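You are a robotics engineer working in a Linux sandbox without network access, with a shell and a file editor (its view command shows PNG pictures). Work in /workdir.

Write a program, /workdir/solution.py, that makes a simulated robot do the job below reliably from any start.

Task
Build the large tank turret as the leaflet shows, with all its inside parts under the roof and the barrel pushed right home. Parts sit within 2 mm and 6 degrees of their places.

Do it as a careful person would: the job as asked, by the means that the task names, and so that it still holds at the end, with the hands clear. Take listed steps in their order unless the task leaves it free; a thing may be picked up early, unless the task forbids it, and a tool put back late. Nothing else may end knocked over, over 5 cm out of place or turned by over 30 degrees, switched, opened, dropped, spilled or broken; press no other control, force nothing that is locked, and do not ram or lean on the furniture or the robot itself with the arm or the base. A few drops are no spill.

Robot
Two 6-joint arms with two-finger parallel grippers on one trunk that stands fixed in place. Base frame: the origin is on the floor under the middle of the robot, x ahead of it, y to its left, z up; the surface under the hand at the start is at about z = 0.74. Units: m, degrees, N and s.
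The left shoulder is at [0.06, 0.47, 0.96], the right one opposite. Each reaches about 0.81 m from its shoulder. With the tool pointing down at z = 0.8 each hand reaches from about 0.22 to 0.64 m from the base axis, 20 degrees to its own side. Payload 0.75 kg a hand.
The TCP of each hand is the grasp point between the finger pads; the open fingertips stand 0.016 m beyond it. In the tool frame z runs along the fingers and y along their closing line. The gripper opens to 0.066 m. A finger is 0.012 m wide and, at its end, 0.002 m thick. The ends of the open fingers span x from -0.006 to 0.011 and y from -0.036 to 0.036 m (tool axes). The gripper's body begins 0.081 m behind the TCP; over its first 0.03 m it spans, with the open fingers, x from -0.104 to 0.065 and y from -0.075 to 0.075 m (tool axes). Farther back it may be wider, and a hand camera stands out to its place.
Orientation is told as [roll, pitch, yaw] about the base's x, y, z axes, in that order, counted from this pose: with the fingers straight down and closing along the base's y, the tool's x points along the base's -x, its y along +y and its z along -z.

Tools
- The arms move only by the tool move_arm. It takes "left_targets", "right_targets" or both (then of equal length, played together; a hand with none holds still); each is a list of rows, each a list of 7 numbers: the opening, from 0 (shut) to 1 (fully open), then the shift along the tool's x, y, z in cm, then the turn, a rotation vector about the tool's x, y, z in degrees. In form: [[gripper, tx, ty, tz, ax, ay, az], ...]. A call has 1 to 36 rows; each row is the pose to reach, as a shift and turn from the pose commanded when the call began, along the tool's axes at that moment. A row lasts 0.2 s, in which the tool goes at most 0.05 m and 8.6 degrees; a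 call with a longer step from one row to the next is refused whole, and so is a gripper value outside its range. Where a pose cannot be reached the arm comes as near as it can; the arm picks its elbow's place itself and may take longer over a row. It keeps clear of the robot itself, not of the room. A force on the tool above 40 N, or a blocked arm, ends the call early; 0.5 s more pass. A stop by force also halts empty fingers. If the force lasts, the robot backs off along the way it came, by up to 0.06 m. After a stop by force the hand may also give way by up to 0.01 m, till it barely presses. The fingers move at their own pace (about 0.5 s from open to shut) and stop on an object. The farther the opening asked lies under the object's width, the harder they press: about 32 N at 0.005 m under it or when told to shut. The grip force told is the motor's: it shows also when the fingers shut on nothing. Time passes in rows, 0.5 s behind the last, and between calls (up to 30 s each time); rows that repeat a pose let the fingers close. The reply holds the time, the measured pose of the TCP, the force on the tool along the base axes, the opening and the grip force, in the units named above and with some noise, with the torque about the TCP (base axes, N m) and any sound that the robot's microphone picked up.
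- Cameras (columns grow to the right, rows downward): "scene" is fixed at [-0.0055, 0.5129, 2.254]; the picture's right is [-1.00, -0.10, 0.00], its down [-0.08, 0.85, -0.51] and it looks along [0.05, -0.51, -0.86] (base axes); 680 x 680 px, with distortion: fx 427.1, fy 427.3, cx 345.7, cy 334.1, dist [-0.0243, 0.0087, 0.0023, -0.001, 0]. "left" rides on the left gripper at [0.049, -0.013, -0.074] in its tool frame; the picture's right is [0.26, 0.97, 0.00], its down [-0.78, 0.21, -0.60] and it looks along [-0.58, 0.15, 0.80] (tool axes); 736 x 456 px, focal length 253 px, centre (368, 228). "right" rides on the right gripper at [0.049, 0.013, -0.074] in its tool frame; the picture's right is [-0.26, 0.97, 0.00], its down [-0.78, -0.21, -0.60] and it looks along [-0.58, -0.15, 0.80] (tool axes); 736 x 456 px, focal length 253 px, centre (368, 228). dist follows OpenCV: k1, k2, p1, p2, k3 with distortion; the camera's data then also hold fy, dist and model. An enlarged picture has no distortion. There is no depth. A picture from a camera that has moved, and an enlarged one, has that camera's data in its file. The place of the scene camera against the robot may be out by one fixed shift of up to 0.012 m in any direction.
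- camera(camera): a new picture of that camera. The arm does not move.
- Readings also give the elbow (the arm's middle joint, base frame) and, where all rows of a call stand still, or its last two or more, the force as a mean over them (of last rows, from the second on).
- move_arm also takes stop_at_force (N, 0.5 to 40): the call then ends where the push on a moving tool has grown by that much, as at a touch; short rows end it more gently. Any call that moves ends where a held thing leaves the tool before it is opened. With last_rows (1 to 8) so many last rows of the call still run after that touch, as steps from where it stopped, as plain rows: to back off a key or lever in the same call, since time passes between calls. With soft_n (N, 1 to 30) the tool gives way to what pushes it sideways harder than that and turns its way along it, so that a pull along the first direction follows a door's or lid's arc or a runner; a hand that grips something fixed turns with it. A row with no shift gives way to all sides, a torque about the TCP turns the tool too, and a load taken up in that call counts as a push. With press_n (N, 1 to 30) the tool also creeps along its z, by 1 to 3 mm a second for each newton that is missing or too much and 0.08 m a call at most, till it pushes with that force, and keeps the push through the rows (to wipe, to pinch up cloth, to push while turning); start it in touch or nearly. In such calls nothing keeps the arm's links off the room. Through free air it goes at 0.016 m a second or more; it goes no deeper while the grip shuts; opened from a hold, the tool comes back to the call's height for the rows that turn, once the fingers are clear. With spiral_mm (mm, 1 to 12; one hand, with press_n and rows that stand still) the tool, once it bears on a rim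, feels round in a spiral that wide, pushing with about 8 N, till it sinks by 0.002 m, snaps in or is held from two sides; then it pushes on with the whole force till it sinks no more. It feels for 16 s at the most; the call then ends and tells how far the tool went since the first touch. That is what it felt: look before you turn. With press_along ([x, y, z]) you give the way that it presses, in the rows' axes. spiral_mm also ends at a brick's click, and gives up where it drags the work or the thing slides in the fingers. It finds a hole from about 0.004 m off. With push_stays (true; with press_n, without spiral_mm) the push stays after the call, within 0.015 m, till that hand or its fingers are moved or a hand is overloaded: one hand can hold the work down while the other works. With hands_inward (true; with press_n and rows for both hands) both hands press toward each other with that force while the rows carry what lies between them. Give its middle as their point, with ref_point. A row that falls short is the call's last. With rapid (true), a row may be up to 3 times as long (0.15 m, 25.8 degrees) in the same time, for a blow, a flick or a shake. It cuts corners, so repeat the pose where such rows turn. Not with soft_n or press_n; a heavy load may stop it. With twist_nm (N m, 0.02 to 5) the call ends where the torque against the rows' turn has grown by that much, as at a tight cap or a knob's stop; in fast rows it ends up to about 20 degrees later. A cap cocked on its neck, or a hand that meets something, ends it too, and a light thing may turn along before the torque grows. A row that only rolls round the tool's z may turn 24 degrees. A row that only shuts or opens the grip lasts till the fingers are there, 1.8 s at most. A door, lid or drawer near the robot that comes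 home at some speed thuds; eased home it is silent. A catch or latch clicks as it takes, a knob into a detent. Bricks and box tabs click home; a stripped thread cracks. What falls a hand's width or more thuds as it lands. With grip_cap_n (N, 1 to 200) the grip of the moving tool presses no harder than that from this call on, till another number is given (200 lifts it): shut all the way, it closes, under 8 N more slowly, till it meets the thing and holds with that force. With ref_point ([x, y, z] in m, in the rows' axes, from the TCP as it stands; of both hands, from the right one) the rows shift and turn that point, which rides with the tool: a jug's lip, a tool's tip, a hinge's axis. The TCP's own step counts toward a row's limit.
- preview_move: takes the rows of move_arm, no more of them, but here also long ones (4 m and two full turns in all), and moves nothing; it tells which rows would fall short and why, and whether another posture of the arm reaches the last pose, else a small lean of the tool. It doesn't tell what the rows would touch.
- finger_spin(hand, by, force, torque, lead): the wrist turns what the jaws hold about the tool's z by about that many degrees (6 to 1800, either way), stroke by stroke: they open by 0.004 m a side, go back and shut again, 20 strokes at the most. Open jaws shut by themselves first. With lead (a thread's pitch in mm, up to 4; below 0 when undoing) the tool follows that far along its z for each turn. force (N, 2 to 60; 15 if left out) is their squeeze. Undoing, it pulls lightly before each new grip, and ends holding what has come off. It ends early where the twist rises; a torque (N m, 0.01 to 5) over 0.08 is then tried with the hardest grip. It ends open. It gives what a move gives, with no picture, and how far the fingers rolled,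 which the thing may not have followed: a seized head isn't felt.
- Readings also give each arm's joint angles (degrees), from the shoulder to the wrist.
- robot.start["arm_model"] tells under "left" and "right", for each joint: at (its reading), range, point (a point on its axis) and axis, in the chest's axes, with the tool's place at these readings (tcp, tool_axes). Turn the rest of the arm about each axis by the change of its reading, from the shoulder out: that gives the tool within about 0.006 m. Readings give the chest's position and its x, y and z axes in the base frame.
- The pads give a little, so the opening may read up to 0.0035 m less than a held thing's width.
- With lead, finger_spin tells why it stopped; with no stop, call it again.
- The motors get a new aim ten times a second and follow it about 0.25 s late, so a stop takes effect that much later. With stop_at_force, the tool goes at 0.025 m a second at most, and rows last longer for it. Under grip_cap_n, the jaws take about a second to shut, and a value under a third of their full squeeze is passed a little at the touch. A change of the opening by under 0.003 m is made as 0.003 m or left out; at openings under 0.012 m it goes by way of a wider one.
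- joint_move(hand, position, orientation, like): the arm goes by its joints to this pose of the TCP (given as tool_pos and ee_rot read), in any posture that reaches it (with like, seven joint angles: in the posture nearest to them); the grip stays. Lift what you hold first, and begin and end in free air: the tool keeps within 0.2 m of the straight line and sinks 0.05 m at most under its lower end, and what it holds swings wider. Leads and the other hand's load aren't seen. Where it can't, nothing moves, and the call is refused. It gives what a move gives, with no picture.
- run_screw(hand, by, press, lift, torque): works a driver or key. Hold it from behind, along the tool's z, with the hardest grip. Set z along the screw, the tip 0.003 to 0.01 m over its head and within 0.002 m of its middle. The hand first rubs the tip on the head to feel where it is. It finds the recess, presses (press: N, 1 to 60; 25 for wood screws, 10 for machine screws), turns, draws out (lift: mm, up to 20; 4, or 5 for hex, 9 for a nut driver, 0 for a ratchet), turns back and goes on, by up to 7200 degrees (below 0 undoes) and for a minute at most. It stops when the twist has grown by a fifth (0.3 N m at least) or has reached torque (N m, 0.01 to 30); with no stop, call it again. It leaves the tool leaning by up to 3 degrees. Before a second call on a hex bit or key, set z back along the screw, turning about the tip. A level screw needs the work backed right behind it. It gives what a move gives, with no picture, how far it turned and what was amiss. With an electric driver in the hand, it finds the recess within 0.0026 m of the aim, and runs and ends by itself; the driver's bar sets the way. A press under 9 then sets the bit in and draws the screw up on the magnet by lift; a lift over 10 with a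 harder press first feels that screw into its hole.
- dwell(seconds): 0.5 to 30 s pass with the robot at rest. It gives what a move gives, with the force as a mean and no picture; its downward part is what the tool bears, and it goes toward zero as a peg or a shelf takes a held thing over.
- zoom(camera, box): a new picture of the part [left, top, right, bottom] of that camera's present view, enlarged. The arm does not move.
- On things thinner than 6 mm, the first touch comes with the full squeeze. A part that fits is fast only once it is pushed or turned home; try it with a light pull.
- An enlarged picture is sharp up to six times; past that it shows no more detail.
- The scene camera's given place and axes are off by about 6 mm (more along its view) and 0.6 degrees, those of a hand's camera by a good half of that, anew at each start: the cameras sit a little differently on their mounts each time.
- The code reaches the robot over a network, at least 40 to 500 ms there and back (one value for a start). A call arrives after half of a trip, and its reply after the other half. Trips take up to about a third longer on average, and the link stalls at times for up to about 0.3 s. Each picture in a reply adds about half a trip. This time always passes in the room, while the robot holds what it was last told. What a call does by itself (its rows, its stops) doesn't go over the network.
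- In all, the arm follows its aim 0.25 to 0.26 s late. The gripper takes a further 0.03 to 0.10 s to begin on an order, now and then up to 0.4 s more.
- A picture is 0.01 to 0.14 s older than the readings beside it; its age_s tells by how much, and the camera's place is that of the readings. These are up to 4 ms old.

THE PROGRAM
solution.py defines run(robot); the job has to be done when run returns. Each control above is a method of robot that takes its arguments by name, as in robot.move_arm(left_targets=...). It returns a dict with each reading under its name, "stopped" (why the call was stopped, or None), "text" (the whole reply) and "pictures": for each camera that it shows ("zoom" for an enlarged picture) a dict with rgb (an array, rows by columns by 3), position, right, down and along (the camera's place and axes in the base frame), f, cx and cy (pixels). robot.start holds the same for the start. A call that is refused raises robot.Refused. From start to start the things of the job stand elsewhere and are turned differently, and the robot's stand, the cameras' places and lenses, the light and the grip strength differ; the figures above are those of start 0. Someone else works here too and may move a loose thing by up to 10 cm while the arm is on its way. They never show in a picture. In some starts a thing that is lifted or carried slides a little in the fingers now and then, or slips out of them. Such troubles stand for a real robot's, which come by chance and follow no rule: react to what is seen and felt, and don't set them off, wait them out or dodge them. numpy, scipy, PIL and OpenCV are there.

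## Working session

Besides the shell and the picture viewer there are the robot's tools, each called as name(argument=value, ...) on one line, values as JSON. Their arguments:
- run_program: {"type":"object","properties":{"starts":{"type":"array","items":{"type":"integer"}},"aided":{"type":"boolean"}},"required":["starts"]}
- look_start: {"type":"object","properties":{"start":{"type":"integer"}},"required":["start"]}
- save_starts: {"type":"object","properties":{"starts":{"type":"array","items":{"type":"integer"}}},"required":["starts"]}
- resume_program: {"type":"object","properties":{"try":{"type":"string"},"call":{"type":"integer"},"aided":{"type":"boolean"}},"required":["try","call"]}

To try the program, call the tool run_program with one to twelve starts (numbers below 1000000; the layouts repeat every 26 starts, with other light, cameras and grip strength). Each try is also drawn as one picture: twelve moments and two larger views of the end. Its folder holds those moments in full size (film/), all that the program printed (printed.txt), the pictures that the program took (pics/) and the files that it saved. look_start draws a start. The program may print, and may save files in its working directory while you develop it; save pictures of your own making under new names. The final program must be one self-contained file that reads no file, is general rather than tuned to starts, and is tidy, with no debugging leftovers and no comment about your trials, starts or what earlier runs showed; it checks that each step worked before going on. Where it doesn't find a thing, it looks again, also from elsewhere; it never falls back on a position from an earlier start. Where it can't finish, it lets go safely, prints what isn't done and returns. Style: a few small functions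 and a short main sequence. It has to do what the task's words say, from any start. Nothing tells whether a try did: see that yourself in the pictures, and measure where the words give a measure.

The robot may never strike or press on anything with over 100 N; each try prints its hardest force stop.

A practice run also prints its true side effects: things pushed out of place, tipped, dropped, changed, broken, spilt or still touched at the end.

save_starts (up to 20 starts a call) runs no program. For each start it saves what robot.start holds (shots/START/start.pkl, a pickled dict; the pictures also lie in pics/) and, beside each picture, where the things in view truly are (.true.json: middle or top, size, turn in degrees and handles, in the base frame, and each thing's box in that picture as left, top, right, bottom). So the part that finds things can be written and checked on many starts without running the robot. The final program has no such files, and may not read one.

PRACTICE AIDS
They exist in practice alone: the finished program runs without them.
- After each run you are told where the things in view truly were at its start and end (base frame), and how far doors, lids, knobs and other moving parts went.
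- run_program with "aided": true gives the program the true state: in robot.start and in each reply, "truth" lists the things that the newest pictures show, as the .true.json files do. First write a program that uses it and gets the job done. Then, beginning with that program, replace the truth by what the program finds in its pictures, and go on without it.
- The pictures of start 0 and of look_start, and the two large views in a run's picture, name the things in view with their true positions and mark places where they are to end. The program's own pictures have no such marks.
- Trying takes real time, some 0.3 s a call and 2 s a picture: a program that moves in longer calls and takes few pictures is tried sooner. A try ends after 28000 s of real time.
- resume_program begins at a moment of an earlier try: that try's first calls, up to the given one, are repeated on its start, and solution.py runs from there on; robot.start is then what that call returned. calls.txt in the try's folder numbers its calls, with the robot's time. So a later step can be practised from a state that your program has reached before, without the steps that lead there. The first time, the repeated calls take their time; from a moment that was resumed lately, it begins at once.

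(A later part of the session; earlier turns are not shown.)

View /workdir/pics/sheet.png

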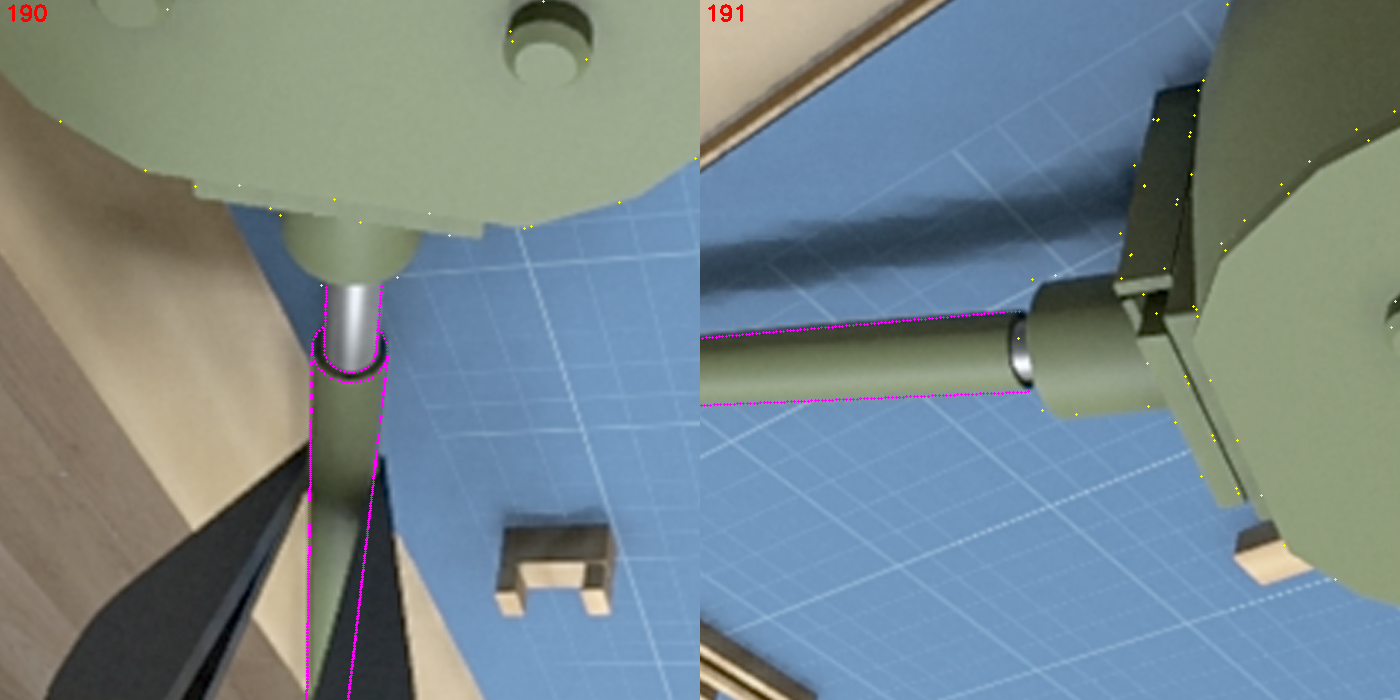

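```bash
cd /workdir; wc -l src/*.py; cat src/f_bench.py
```

```text
  154 src/a_geom.py
  212 src/b_shapes.py
  277 src/c_vision.py
  207 src/d_arm.py
  161 src/e_scene.py
  111 src/e_scene2.py
  431 src/f_bench.py
   14 src/g_main.py
 1567 total


# ---------------------------------------------------------------- the work

# Poses of the left hand (mirrored for the right) that show the table: x, y, z, heading, lean, roll.
# The first is also where a hand is parked.
SURVEY = [(260, 380, 970, 0, 0, 0), (400, 340, 970, 0, 12, 0), (480, 300, 970, -10, 26, 0), (460, 100, 970, 0, 25, 0),
          (290, 110, 970, -10, 0, 0), (400, 130, 900, -90, 5, -15), (400, 260, 900, 70, 0, 15)]
VARIANTS = [(0, 0, 0), (-15, 45, 20), (-25, -30, -20)]  # shifts and turns of these poses, for looking again
SEARCH_ORDER = ['roof', 'shell', 'barrel', 'cupola', 'wide hatch', 'mantlet', 'small hatch', 'breech', 'seat', 'rack',
                'radio']
BACKING = hand(-92.5, 0, 26, 0, 20) @ shift(1.4, 0, -FINGERTIP)
SLANTS = (60, -10)  # headings, against the turret's, of slanting views from its side and from behind
OFFERS = [(0, 0), (0, 0), (1.5, 0), (-1.5, 0), (0, 1.5), (0, -1.5)]  # shifts at which a part is offered to its place
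TWISTS = {SEAT: 4, CUPOLA: 4, SMALL_HATCH: 4, WIDE_HATCH: .7}  # to ease a part in; the wide hatch drags the cupola
TRIES = 9


def survey_poses(arm):
    return [hand(*row) for row in np.multiply(SURVEY, [1, arm.sign, 1, arm.sign, 1, arm.sign])]


def backed(T, distance):
    """A tool pose drawn back upward, without sweeping the fingers sideways."""
    return shift(*distance * unit(Z - T[2, 1] * T[:3, 1])) @ T


class Bench:
    """Both arms at work in the scene."""

    def __init__(self, robot):
        self.arms, self.parts = [Arm(robot, side) for side in ('left', 'right')], kit()
        self.turret, self.reserved = self.parts[0], []
        self.scene = self.busy = self.last_grip = None
        self.last_seen, self.rounds = np.eye(4), 0

    def fly(self, arm, T):
        """Takes a hand, and its load, over all that is known to stand on the way."""
        if self.scene is None:
            return arm.travel(T)
        chart, points = self.scene.chart(arm.load), hand_points(arm.opening)
        load = apply(arm.held, arm.load.points) if arm.load else points[:0]
        droop = np.r_[0 * points, np.outer(norm(load, axis=1), -.3 * Z)]  # a load may hang down from the fingers

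        def lifts(way):
            swept = apply_each(way, np.r_[points, load]) + droop
            return np.maximum(chart.lift(swept, 14) + 15, self.scene.board[2, 3] + 45 - swept[..., 2].min(1))

        arm.travel(T, lifts)

    def park(self, arm):
        self.fly(arm, survey_poses(arm)[0])

    def use(self, arm):
        """Opens a hand for work, and parks the other one."""
        if self.busy not in (arm, None):
            self.park(self.busy)
        self.busy = arm
        arm.set_grip(FULL_OPEN)

    def survey(self):
        """Pictures of the whole table, taken from other places each time."""
        pictures, (ahead, aside, swing) = [], VARIANTS[self.rounds % len(VARIANTS)]
        self.rounds += 1
        for arm in self.arms:
            self.use(arm)
            for T in survey_poses(arm):
                self.fly(arm, shift(ahead, aside * arm.sign) @ T @ turn(Z, swing * arm.sign))
                pictures.append(arm.look())
        return pictures

    def begin(self):
        """Finds the board, and by it the errors of the arms and cameras, and then the parts."""
        for arm in self.arms:
            arm.jump(survey_poses(arm)[0])
        pictures = self.survey()
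        self.scene = self.scene or Scene(calibrate(self.arms, pictures), self.parts)
        self.search(pictures)

    def close_look(self, point, size):
        arm = min(self.arms, key=lambda a: norm(point - a.shoulder) - 30 * (a is self.busy))
        self.use(arm)
        self.fly(arm, arm.viewpoint(point, 220, [bearing(point - arm.shoulder)], range(0, 55, 5)))
        return arm.look(point, size)

    def slanting_look(self, point, heading):
        """A picture from the left hand of a point in the turret's frame."""
        left, point = self.arms[0], apply(self.turret.pose, point)
        headings = self.turret.heading(self.turret.pose) + heading + np.array([0, -15, 15, -30])
        left.set_grip(FULL_OPEN)
        self.fly(left, left.viewpoint(point, 300, headings, (35, 30, 25)))
        return left.look(point, 110)

    def search_under(self, part, pictures):
        """Looks for a part under the place where it left the fingers."""
        spot = np.r_[apply(part.fell_from, part.mesh.middle)[:2], self.scene.table + 40]
        T, score = self.scene.fallen(part, [self.close_look(spot, part.mesh.radius + 60)] + pictures, spot)
        note('search', part=part.name, spot=spot, heading=0, best=part.name, T=T, score=score)
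        if score > .28:
            part.pose = T

    def search(self, pictures):
        """Finds the parts whose place is not known: picks likely spots in the pictures and looks at each from near."""
        for part in sorted(self.scene.parts, key=lambda p: SEARCH_ORDER.index(p.name)):
            tried = []
            if part.pose is None and part.fell_from is not None and part.mesh.radius > LARGE:
                self.search_under(part, pictures)
            while part.pose is None and len(tried) < 4:
                spot, heading = self.scene.likeliest(part, pictures, tried)
                views = [self.close_look(spot, part.mesh.radius + 25)] + pictures
                rivals = {p.name: p for p in self.scene.lost() if abs(p.mesh.radius - part.mesh.radius) < 20
                          and (GREEN in p.colours) == (GREEN in part.colours)}
                found = {p: self.scene.identify(p, views, spot, heading) for p in rivals.values()}
                winner = max(found, key=lambda p: found[p][1])
                note('search', part=part.name, spot=spot, heading=heading, best=winner.name, T=found[winner][0], score=found[winner][1])
                if found[winner][1] > max(.34 - .04 * self.rounds, .22):
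                    winner.pose = found[winner][0]
                else:
                    tried.append(spot)

    def pick(self, arm, part, k):
        """Looks at a part from just above and takes it with grip k, unless it lies otherwise than was planned for."""
        grip, width, planned = part.grips[k], part.widths[k], part.pose
        self.use(arm)
        self.fly(arm, backed(planned @ grip, 48))
        middle = apply(planned, part.mesh.middle)
        picture = arm.look(middle, part.mesh.radius + 20)
        T, score = self.scene.refit(part, planned, [picture])
        if score < .3:
            T, score = best([(T, score), self.scene.identify(part, [picture], middle, part.heading(planned))])
        note('pick', part=part.name, was=part.pose, T=T, score=score, grip=grip)
        part.pose = T if score > .22 else None
        if part.pose is None:
            raise Trouble(f'the {part.name} is no longer where it was')
        chart = self.scene.chart(part)
        barred = np.isinf(awkwardness(arm, part, T[None], chart)[0, k])
        if gap(planned, T, 20) > (5 if barred else 12):
            if barred:
                part.shun(k)
            return False
        openings = width + np.arange(16, SLACK - 1, -1)
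        free = chart.lift(apply(T @ grip, hand_points(openings)), 2) < 0
        arm.set_grip(openings[np.argmax(free | (openings == openings[-1]))])
        for distance in (14, 0):
            arm.glide(backed(T @ grip, distance), 6, learn=distance > 0)
            arm.settle(backed(T @ grip, distance), 1)
        arm.set_grip(0)
        miss = inv(T @ grip) @ arm.tool
        note('gripped', opening=arm.opening, width=width, miss=miss)
        if not -4.5 < arm.opening - width < 3:
            raise Trouble(f'the fingers did not close on the {part.name}')
        arm.load, arm.held = part, inv(grip @ motion(np.r_[rotation_vector(miss) * Y, miss[:3, 3] * (X + Z)]))
        return True

    def sight(self, arm):
        """Takes a picture to see how the load sits in the hand."""
        part, picture = arm.load, arm.look()
        others = self.scene.near(picture.tool @ arm.held, part)
        (T, score), (slid, better) = (fit(part.mesh, picture.tool @ arm.held, [picture], freedom, reaches, others)
                                      for freedom, reaches in ((HELD, (2.5, 1.5, 1)), (SLID, (7, 4, 2, 1))))
        if better > 1.2 * score:
            T, score = slid, better
        if part.mesh is CUPOLA:
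            T = turned_to_slots(T, picture)
        note('sight', part=part.name, was=picture.tool @ arm.held, T=T, score=score, opening=arm.opening)
        if score < .1:
            raise Trouble(f'the {part.name} has slipped')
        arm.held = part.unspun(inv(picture.tool) @ T, arm.held)
        return picture

    def watch(self, picture, mesh, others=()):
        """Follows the turret, which stands loose on the board; returns whether the picture shows it."""
        def fitted(P):
            return fit(mesh, P, [picture], STANDING, (5, 2.5, 1.2), others, 1200)

        turret = self.turret
        start = self.scene.grounded(turret, turret.laid_flat(turret.pose))
        T, score = fitted(start)
        if score < .35:
            moved, _ = best(slide(mesh, start @ turn(Z, a), picture, lattice(24, 2), 1.5, others, 600)
                            for a in range(-12, 13, 2))
            T, score = best([(T, score), fitted(moved)])
        note('watch', was=turret.pose, T=T, score=score)
        if score > .25:
            turret.pose = self.last_seen = T
        return score > .25

    def need_turret(self, picture, others=()):
        if not self.watch(picture, self.turret.mesh, others):
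            self.turret.pose = None
            raise Trouble('the turret is no longer where it was')
        return True

    def sight_both(self, arm):
        """Sees how the load sits in the hand and where the turret stands, unless the roof hides it."""
        picture = self.sight(arm)
        if arm.load.mesh is not ROOF:
            self.need_turret(picture, [(arm.load.mesh, picture.tool @ arm.held)])

    def sight_barrel(self, arm):
        """Sees with the other hand, from two sides, how the barrel stands to the turret."""
        turret, hand_mesh, pictures = self.turret, fingers(arm.opening), []
        for heading in SLANTS:
            picture = self.slanting_look(.8 * BORE[:3, 3], heading)
            self.need_turret(picture, [(BARREL, arm.tool @ arm.held), (hand_mesh, arm.tool)])
            pictures.append(picture.relative_to(turret.pose))
        tool = inv(turret.pose) @ arm.tool
        others = [(turret.mesh, np.eye(4)), (hand_mesh, tool)]
        T, score = best(fit(BARREL, tool @ turn(Y, a) @ arm.held, pictures, SLID, (7, 4, 2, 1.2), others)
                        for a in (0, -8, 8))
        note('sight', part='barrel', was=arm.tool @ arm.held, T=turret.pose @ T, score=score, opening=arm.opening)
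        if score < .2:
            raise Trouble('the barrel has slipped')
        arm.held = arm.load.unspun(inv(tool) @ T, arm.held)

    def release(self, arm):
        arm.load.pose, arm.load.fell_from, arm.load = arm.tool @ arm.held, None, None
        arm.set_grip(arm.opening + SLACK + 2.5)
        arm.glide(backed(arm.tool, 12), 3, learn=False)
        arm.glide(backed(arm.tool, 40))

    def put_down(self, arm, T, look=True):
        self.fly(arm, shift(z=12) @ T @ inv(arm.held))
        if look:
            self.sight(arm)
        arm.glide(shift(z=4) @ T @ inv(arm.held), 4)
        arm.settle(shift(z=4) @ T @ inv(arm.held), 1)
        arm.work_in(T @ inv(arm.held))
        self.release(arm)

    def fetch(self, part, goals, fitters):
        """Moves a part by stopovers till a hand holds it in a grip that suits a goal; returns that arm and goal."""
        for _ in range(10):
            move = plan(self.scene, self.arms, part, goals, fitters, self.reserved)
            if not move:
                part.pose, part.leeway = None, part.leeway + 1
                raise Trouble(f'there seems to be no way to take the {part.name}')
            arm, k, T, final = move
            self.last_grip = part, k
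            if self.pick(arm, part, k):
                if not self.in_bore(arm):
                    arm.glide(shift(z=20) @ arm.tool, learn=False)
                    self.sight(arm)
                if final:
                    return arm, T
                self.put_down(arm, T)
        raise Trouble(f'the {part.name} does not come to lie well')

    def aim(self, arm, place, back):
        """The tool's pose with its load that far short of a place in the turret."""
        return self.turret.pose @ place @ shift(z=back) @ inv(arm.held)

    def insert(self, arm, place):
        """Brings the load over its place by sight and works it home."""
        part = arm.load
        high = max(part.sink + 12, 60 - place[2, 3])
        twist = TWISTS.get(part.mesh, min(2, 70 / part.mesh.radius))
        self.fly(arm, self.aim(arm, place, high))
        self.sight_both(arm)
        arm.settle(self.aim(arm, place, high), 1)
        for offset in OFFERS:
            offered = place @ shift(*offset)
            arm.glide(self.aim(arm, offered, part.sink + 3), 5)
            self.sight_both(arm)
            arm.settle(self.aim(arm, offered, part.sink + 2), .6, arm.held[:3, 3])
            short = arm.work_in(self.aim(arm, offered, 0), twist)
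            note('insert', part=part.name, short=short)
            if short < 2.2:
                return self.release(arm)
        raise Trouble(f'the {part.name} does not go in')

    def back_up(self, arm):
        """Sets the fingertips of a hand against the turret's rear wall."""
        arm.set_grip(22)
        self.fly(arm, self.turret.pose @ shift(-8, 0, 45) @ BACKING)
        arm.glide(self.turret.pose @ shift(-6) @ BACKING, 6)
        arm.glide(self.turret.pose @ BACKING, 2)
        arm.settle(self.turret.pose @ BACKING, 1)

    def depth(self, arm, place):
        """How far the load still stands out of its place."""
        return (inv(self.turret.pose @ place) @ arm.tool @ arm.held)[2, 3]

    def shove(self, arm, other, place):
        """Pushes the barrel till it goes no deeper and the other hand gives way; returns how far it stays short."""
        rest, way = other.tool, -self.turret.pose[:3, 0]
        short, given = self.depth(arm, place), 0
        for back in np.arange(min(short, arm.load.sink) - 4, -28, -4):
            T = shift(z=-1.5 * (back < 5)) @ self.aim(arm, place, back)  # a little low, to keep the mantlet down
            if arm.spare(T) < 3.5:
                break
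            arm.glide(T, 2, learn=False)
            if self.depth(arm, place) + given - back > 3:
                arm.wiggle(T, .7)
            other.read(arm.reply)
            given = (other.tool - rest)[:3, 3] @ way
            was, short = short, self.depth(arm, place) + given
            note('shove', back=back, given=given, short=short, off=(arm.tool - T)[:3, 3])
            if short - back > 13 and was - short < .6:
                break
        self.turret.pose = shift(*given * way) @ self.turret.pose
        arm.glide(arm.tool, learn=False)
        return short

    def push_home(self, arm, place):
        """Slides the barrel into the mantlet, against the left hand."""
        left, sink = self.arms[0], arm.load.sink
        if not self.in_bore(arm):
            self.fly(arm, self.aim(arm, place, sink + 15))
        for offset in OFFERS:
            offered = place @ shift(*offset)
            self.sight_barrel(arm)
            if not self.in_bore(arm):
                arm.glide(self.aim(arm, offered, sink + 6), 3)
                self.sight_barrel(arm)
            self.back_up(left)
            for back in () if self.in_bore(arm) else (sink + 3, sink, sink - 3):
                arm.settle(self.aim(arm, offered, back), .7, apply(arm.held, -sink * Z), self.turret.pose[:3, 0])
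            short = self.shove(arm, left, offered)
            left.glide(self.turret.pose @ shift(-8) @ BACKING, 3, learn=False)
            self.park(left)
            if short < 3:
                return self.release(arm)
            if not self.in_bore(arm):
                arm.glide(self.aim(arm, place, sink + 15), 3, learn=False)
        raise Trouble('the barrel does not go in')

    def in_bore(self, arm):
        """Whether a hand holds the barrel with its spigot in the mantlet, which it may have pushed along."""
        x, y, z = (inv(self.last_seen @ BORE) @ arm.tool @ arm.held)[:3, 3]
        return arm.load.mesh is BARREL and np.hypot(x, y) < 14 and -50 < z < 20

    def views_of(self, arm, part, place):
        """Pictures of a part in its place, one after the other; the large parts are seen better from a slant."""
        if part.mesh.radius > LARGE:
            self.use(self.arms[0])
            for heading in (60, 45):
                yield self.slanting_look(.8 * place[:3, 3], heading)
        else:
            arm.set_grip(FULL_OPEN)
            yield arm.look()
            yield self.close_look(apply(self.turret.pose, place[:3, 3] / 2), 110)

    def seating(self, mesh, place, picture):
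        """The pose and score of a mesh that should be in its place in the turret, and whether it sits there."""
        turret = self.turret
        base, _ = fit(turret.mesh, turret.pose, [picture], STANDING, (4, 2, 1.2), [(mesh, turret.pose @ place)], 1200)
        home, others = base @ place, [(turret.mesh, base)]
        T, score = fit(mesh, home, [picture], SEATED, (4, 2, 1.2), others)
        proud, better = fit(mesh, home @ shift(z=6), [picture], PROUD, (6, 4, 2, 1.2), others)
        if better > 1.15 * score:
            T, score = proud, better
        off, (least, limit) = inv(home) @ T, (.33, 4) if mesh is BARREL_ROOT else (.2, 2.2)  # the barrel droops
        note('check', part=[p.name for p in self.scene.parts[1:]][0], was=home, T=T, score=score, drift=picture.drift(mesh, home, T))
        near = off[2, 3] < 3.5 and abs(rotation_vector(off)[2]) < 5 and picture.drift(mesh, home, T) < limit
        return T, score, score > least and near

    def check(self, arm, part, place):
        """Looks whether a part sits in its place, if need be twice, and then counts it to the turret."""
        mesh, T, score = BARREL_ROOT if part.mesh is BARREL else part.mesh, None, 0
        whole = self.turret.mesh.joined(mesh, place)
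        for picture in self.views_of(arm, part, place):
            if self.watch(picture, whole):
                T, score, sits = self.seating(mesh, place, picture)
                if sits:
                    self.turret.mesh = whole
                    return self.scene.parts.remove(part)
        T, score = best([(T, score), self.scene.refit(part, part.pose, [picture])])
        part.pose = T if score > .24 else None
        raise Trouble(f'the {part.name} is not in its place')

    def build_in(self, part):
        """Fetches a part, fits it and looks whether it sits."""
        self.find_lost()
        if part.mesh is ROOF:  # it hides the turret, which therefore is looked at beforehand
            if self.scene.on_turret(part, part.pose):
                self.put_down(*self.fetch(part, None, self.arms))
            self.need_turret(self.close_look(self.turret.pose[:3, 3], 110))
        goals = self.turret.pose @ part.places
        arm, T = self.fetch(part, goals, self.arms[1:] if part.mesh is BARREL else self.arms[:1])
        place = inv(self.turret.pose) @ T
        (self.push_home if part.mesh is BARREL else self.insert)(arm, place)
        self.check(arm, part, place)

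    def set_up_shell(self):
        """Takes the shell out of its cradle, to where the hands reach into it."""
        self.find_lost()
        site = choose_site(self.scene, self.arms)
        self.reserved = [(SITE, site)]
        for part in in_the_way(self.scene, self.arms, site):
            self.put_down(*self.fetch(part, None, self.arms))
        self.put_down(*self.fetch(self.turret, site[None], self.arms))

    def let_go(self):
        """Puts back what a hand still holds, and parks both arms."""
        for arm in self.arms:
            if arm.load:
                arm.set_grip(0)
                if arm.opening < 2:
                    arm.load.pose, arm.load.fell_from, arm.load = None, arm.tool @ arm.held, None
                elif self.in_bore(arm):
                    self.release(arm)
            if arm.grip == 0 and not arm.load:
                arm.set_grip(arm.opening + SLACK)
            self.park(arm)
            arm.jump(survey_poses(arm)[0])
            if arm.load:
                self.put_down(arm, arm.load.pose, look=False)
                self.park(arm)
        self.busy = None

    def find_lost(self):
        """Searches again for the parts whose place is not known."""
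        if self.scene.lost():
            self.search(self.survey())
        if self.scene.lost():
            raise Trouble('not found: ' + ', '.join(part.name for part in self.scene.lost()))

    def persist(self, step, *parts):
        """Does a step; after trouble, lets go and tries again, by and by with other grips."""
        for attempt in range(TRIES):
            try:
                if attempt:
                    self.let_go()
                return step(*parts)
            except Trouble as trouble:
                print(trouble)
                note('trouble', text=str(trouble))
                if attempt and self.last_grip:
                    self.last_grip[0].shun(self.last_grip[1])
        raise Trouble('giving up')
```

```bash
cd /workdir; cat src/d_arm.py; cat src/g_main.py; cat dev/x_build.py; cat dev/final.sh
```

```text
# ---------------------------------------------------------------- the arms

JOINT_LOW, JOINT_HIGH = np.array([-165, -95, 22, -140, 15, -168]), np.array([165, 67, 165, 140, 122, 168])
UPPER_ARM, FOREARM, WRIST = np.array([60, 0, 300]), 300, 200
SAG, PACE = np.array([0, -1.15, -.55, 0, 0, 0]), np.array([3, 3, 4, 6, 6, 8])
FRICTION, JERK = np.array([.24, .75, .38, .2, .17, .27]), np.array([.1, .09, .15, .13, .15, .15])
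SQUEEZE = 21  # N; the cast parts are brittle


def between(A, B, share):
    """The pose that lies this share of the straight way from A to B."""
    step = inv(A) @ B
    return A @ motion(share * np.r_[rotation_vector(step), step[:3, 3]])


def gap(A, B, lever=100):
    """How far two poses are apart, a turn being counted at the end of a lever."""
    step = inv(A) @ B
    return norm(step[:3, 3]) + lever * np.radians(norm(rotation_vector(step)))


class Arm:
    """One arm, moved so as to make up for the sag and the friction of its joints."""

    def __init__(self, robot, side):
        self.robot, self.side, self.sign = robot, side, 1 if side == 'left' else -1
        self.shoulder = np.array([60, 470 * self.sign, 960])
        self.offsets, self.sag, self.play = np.zeros(6), SAG.copy(), np.ones(6)
        self.grip, self.balance = FULL_OPEN, np.ones(3)
        self.load = self.held = None  # the part in the hand, and its pose in the tool frame
        self.read(robot.start)
        self.command = self.reading
        self.mount = inv(self.reading) @ camera_pose(robot.start['pictures'][side])

    def forward(self, q):
        elbow = shift(*self.shoulder) @ turn(Z, q[0]) @ turn(Y, q[1]) @ shift(*UPPER_ARM) @ turn(Y, q[2])
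        wrist = pose(Rotation.from_euler('ZYZ', q[3:], degrees=True).as_matrix())
        return elbow @ shift(z=FOREARM) @ wrist @ shift(z=WRIST)

    def inverse(self, T):
        """Joint angles for one pose or a stack of poses; beyond its reach the arm is stretched."""
        w = T[..., :3, 3] - WRIST * T[..., :3, 2] - self.shoulder
        upper, crank = norm(UPPER_ARM), np.arctan2(UPPER_ARM[0], UPPER_ARM[2])
        bend = np.arccos(np.clip(((w * w).sum(-1) - upper ** 2 - FOREARM ** 2) / (2 * upper * FOREARM), -1, 1))
        fold = np.arctan2(FOREARM * np.sin(bend), upper + FOREARM * np.cos(bend))
        swing, lift = np.arctan2(w[..., 1], w[..., 0]), np.arctan2(norm(w[..., :2], axis=-1), w[..., 2]) - fold
        forearm = Rotation.from_euler('ZY', np.stack([swing, lift + bend], -1)).as_matrix()
        R = np.swapaxes(forearm, -1, -2) @ T[..., :3, :3]
        wrist = (np.arctan2(R[..., 1, 2], R[..., 0, 2]), np.arccos(np.clip(R[..., 2, 2], -1, 1)),
                 np.arctan2(R[..., 2, 1], -R[..., 2, 0]))
        return np.degrees(np.stack([swing, lift - crank, bend + crank, *wrist], -1))

    def spare(self, T):
        """Degrees that the tightest joint has left at these poses."""
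        q = self.inverse(T) - self.offsets
        return np.minimum(q - JOINT_LOW, JOINT_HIGH - q).min(-1)

    def call(self, control, **arguments):
        try:
            return getattr(self.robot, control)(**arguments)
        except self.robot.Refused as refusal:
            raise Trouble(f'{control} was refused: {refusal}') from refusal

    def read(self, reply):
        angles, place = reply[self.side + '_ee_rot'], reply[self.side + '_tool_pos']
        self.reading = pose(Rotation.from_euler('xyz', angles, degrees=True).as_matrix(), 1000 * np.array(place)) @ DOWN
        self.joints = self.inverse(self.reading) + self.offsets
        self.tool = self.forward(self.joints)
        self.opening = 1000 * reply[self.side + '_opening']
        self.reply = reply

    def send(self, joint_rows):
        """Commands true joint angles, row by row, in steps that the robot takes."""
        poses = [self.command]
        for q in joint_rows:
            A, B = poses[-1], self.forward(q - self.offsets + self.sag * self.strain(q))
            n = int(max(norm(B[:3, 3] - A[:3, 3]) / 48, norm(rotation_vector(inv(A) @ B)) / 8.3)) + 1
            poses += [between(A, B, k / n) for k in range(1, n + 1)]
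        for k in range(1, len(poses), 36):
            steps = inv(self.command) @ np.array(poses[k:k + 36])
            rows = [[self.grip / FULL_OPEN, *S[:3, 3] / 10, *rotation_vector(S)] for S in steps]
            self.read(self.call('move_arm', grip_cap_n=SQUEEZE, **{self.side + '_targets': np.array(rows).tolist()}))
            self.command = self.command @ steps[-1]
            if self.reply['stopped'] or 'out of reach' in self.reply['text']:
                self.command = self.reading
                raise Trouble(f"the {self.side} arm was stopped: {self.reply['stopped'] or 'out of reach'}")

    def strain(self, q):
        """How the shoulder's load, and with it its sag and friction, grows with the reach."""
        return np.array([1, norm(self.forward(q)[:2, 3] - self.shoulder[:2]) / 480, 1, 1, 1, 1])

    def follow(self, path, learn=True):
        """Goes through joint angles, leading each joint against its friction, and ends with no pull on them."""
        path = np.array(path)
        ways = np.clip(np.diff(np.vstack([self.joints, path]), axis=0) / .01, -1, 1)
        rows = [q + self.strain(q) * FRICTION * self.play * way for q, way in zip(path, ways)]
        self.send(rows + rows[-1:] * 2 + [path[-1]])
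        if learn:
            miss = np.clip(path[-1] - self.joints, -1, 1) * np.abs(ways[-1])
            self.sag = np.clip(self.sag + miss * [.1, .4, .3, .1, .15, .1], SAG - .6, SAG + .6)
            self.play = np.clip(self.play + .06 * miss * ways[-1] / FRICTION, .5, 1.6)

    def glide(self, T, step=10, learn=True):
        """Goes straight to a pose, by that many millimetres a row."""
        n = int(gap(self.tool, T) / step) + 1
        self.follow(self.inverse(np.array([between(self.tool, T, k / n) for k in range(1, n + 1)])), learn)

    def settle(self, T, within, point=np.zeros(3), loose=Z):
        """Nudges the tool to a pose, as judged at a point that it carries and less strictly along one direction.

        Joints stick and jerk, so only those move that do more good than harm."""
        def miss(q):
            P = self.forward(q)
            off = apply(P, point) - apply(T, point)
            return np.r_[.6 * rotation_vector(P @ inv(T)), off - .5 * (off @ loose) * loose]

        for attempt in range(12):
            now = miss(self.joints)
            note('nudge', miss=norm(now))
            if norm(now) < within * 1.05 ** attempt or (attempt > 2 and norm(now) > 3):
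                break
            J = np.array([miss(self.joints + .1 * e) - now for e in np.eye(6)]).T / .1
            options = []
            for moving in list(itertools.product((0, 1), repeat=6))[1:]:
                step = np.linalg.lstsq(J * moving, -now, rcond=None)[0]
                options.append((norm(now + J @ step) ** 2 + norm(J * moving * JERK) ** 2, step))
            step = min(options, key=lambda option: option[0])[1]
            self.follow(np.linspace(self.joints, self.joints + step, int(np.abs(step).max() / .3) + 3)[1:])

    def wiggle(self, T, twist):
        """Presses lightly toward a pose while the wrist circles and twists."""
        q, a = self.inverse(T), np.radians(np.arange(12) * 75)
        lead = self.strain(q) * FRICTION * [0, 1, .5, 0, 0, 0]
        lever = max(np.sin(np.radians(q[4])), .5)
        circles = np.c_[np.zeros((12, 3)), .65 * np.cos(a) / lever, .65 * np.sin(a), twist * np.sin(1.4 * a)]
        self.send([*(q + lead + circles), q + lead, q])

    def work_in(self, T, twist=None):
        """Goes down to a pose and returns how far it stays short. Given a twist, it wiggles where it is held back."""
        def short():
            return self.tool[2, 3] - T[2, 3]

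        stalls = 0
        while short() > .3 and stalls < 2:
            was = short()
            self.glide(shift(z=max(was - 4, -1.5)) @ T, 3, learn=False)
            note('push', lag=short(), off=(T - self.tool)[:3, 3], force=self.reply[self.side + '_wrist_force'])
            if twist and short() > max(was - 2.5, 1):
                self.wiggle(shift(z=short() - 2) @ T, twist)
                note('wiggle', lag=short(), off=(T - self.tool)[:3, 3])
            stalls = stalls + 1 if short() > was - .8 else 0
        return short()

    def travel(self, T, lifts=lambda way: np.zeros(len(way))):
        """Goes to a pose by the joints, with each pose on the way lifted by as much as `lifts` asks for."""
        a, b = self.joints, self.inverse(T)
        way = np.array([self.forward(q) for q in np.linspace(a, b, int((np.abs(b - a) / PACE).max()) + 2)])
        lifts = maximum_filter1d(np.maximum(lifts(way), 0), 3)
        way[:, 2, 3] += lifts
        path = np.clip(self.inverse(way), JOINT_LOW + self.offsets, JOINT_HIGH + self.offsets)
        if lifts[0] > 3:
            self.glide(self.forward(path[0]), learn=False)
        self.follow(path[1:])
        if lifts[-1] > 0:
            self.glide(T)

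    def jump(self, T):
        """Goes to a pose high above the table, which makes the commanded pose known."""
        angles = Rotation.from_matrix((T @ DOWN)[:3, :3]).as_euler('xyz', degrees=True)
        q = self.inverse(T) * [-self.sign, 1, 1, -self.sign, 1, -self.sign]
        self.read(self.call('joint_move', hand=self.side, position=(T[:3, 3] / 1000).tolist(),
                            orientation=angles.tolist(), like=np.insert(q, 2, 0).tolist()))
        self.command = T

    def look(self, point=None, size=0):
        """A picture, enlarged round a point if one is given."""
        if point is None:
            return Picture(self, self.call('camera', camera=self.side)['pictures'][self.side])
        data = self.robot.start['pictures'][self.side]
        seen, whole = apply(inv(self.tool @ self.mount), point), np.array(data['rgb'].shape[1::-1])
        half = whole / 2 * np.clip(2 * size * data['f'] / seen[2] / whole[1], 1 / 6, 1)
        middle = np.clip(seen[:2] / seen[2] * data['f'] + [data['cx'], data['cy']], half, whole - half)
        window = np.r_[middle - half, middle + half].round().astype(int).tolist()
        return Picture(self, self.call('zoom', camera=self.side, box=window)['pictures']['zoom'])

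    def viewpoint(self, point, distance, headings, leans):
        """Of the poses with these headings and leans that show a point, the first in easy reach."""
        aim = apply(self.mount, distance * unit(np.array([0, -.45, 1])))
        poses = np.array([shift(*point) @ hand(0, 0, 0, a, b) @ shift(*-aim) for a in headings for b in leans])
        return poses[np.argmax(np.minimum(self.spare(poses), 8))]

        if min(opening, self.grip, self.opening + 2) < FULL_OPEN:
            self.grip = float(np.clip(opening, 0, FULL_OPEN))
            self.send([self.joints] * 6)


def camera_pose(data):
    axes = Rotation.from_matrix(np.array([data['right'], data['down'], data['along']]).T).as_matrix()
    return pose(axes, 1000 * np.array(data['position']))


def hand(x, y, z, heading=0, lean=0, roll=0):
    """The tool pointing down, turned to a heading, its tip leaning ahead and to the left."""
    return shift(x, y, z) @ turn(Z, heading) @ turn(Y, -lean) @ turn(X, roll) @ DOWN


def run(robot):
    bench = Bench(robot)
    to_do = bench.parts[1:]
    with contextlib.suppress(Trouble):
        bench.persist(bench.begin)
        bench.persist(bench.set_up_shell)
        while to_do:
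            bench.persist(bench.build_in, to_do[0])
            to_do.pop(0)
    with contextlib.suppress(Trouble):
        bench.persist(bench.let_go)
    print('not built in: ' + ', '.join(part.name for part in to_do) if to_do else 'the turret is built')


def run(robot):
    bench = restore(robot) if 'restore' in globals() else Bench(Spy(robot))
    try:
        if not bench.scene:
            bench.persist(bench.begin)
            checkpoint(bench, 'shell')
        if not bench.reserved:
            bench.persist(bench.set_up_shell)
        for part in bench.scene.parts[1:]:
            note('part', part=part.name, call=bench.arms[0].robot.calls); checkpoint(bench, part.name)
            bench.persist(bench.build_in, part)
        bench.let_go()
    except Trouble as trouble:
        print(trouble)
        bench.let_go()
    finally:
        save(bench, robot)
    print([p.name for p in bench.scene.parts[1:]], round(time.process_time()))
#!/bin/bash
# builds the tidy solution.py
cd /workdir; cat src/*.py | grep -v "^ *note(" > solution.py; python3 -c "import solution" && wc -l solution.py; rm -rf __pycache__; grep -n "note(" solution.py
```

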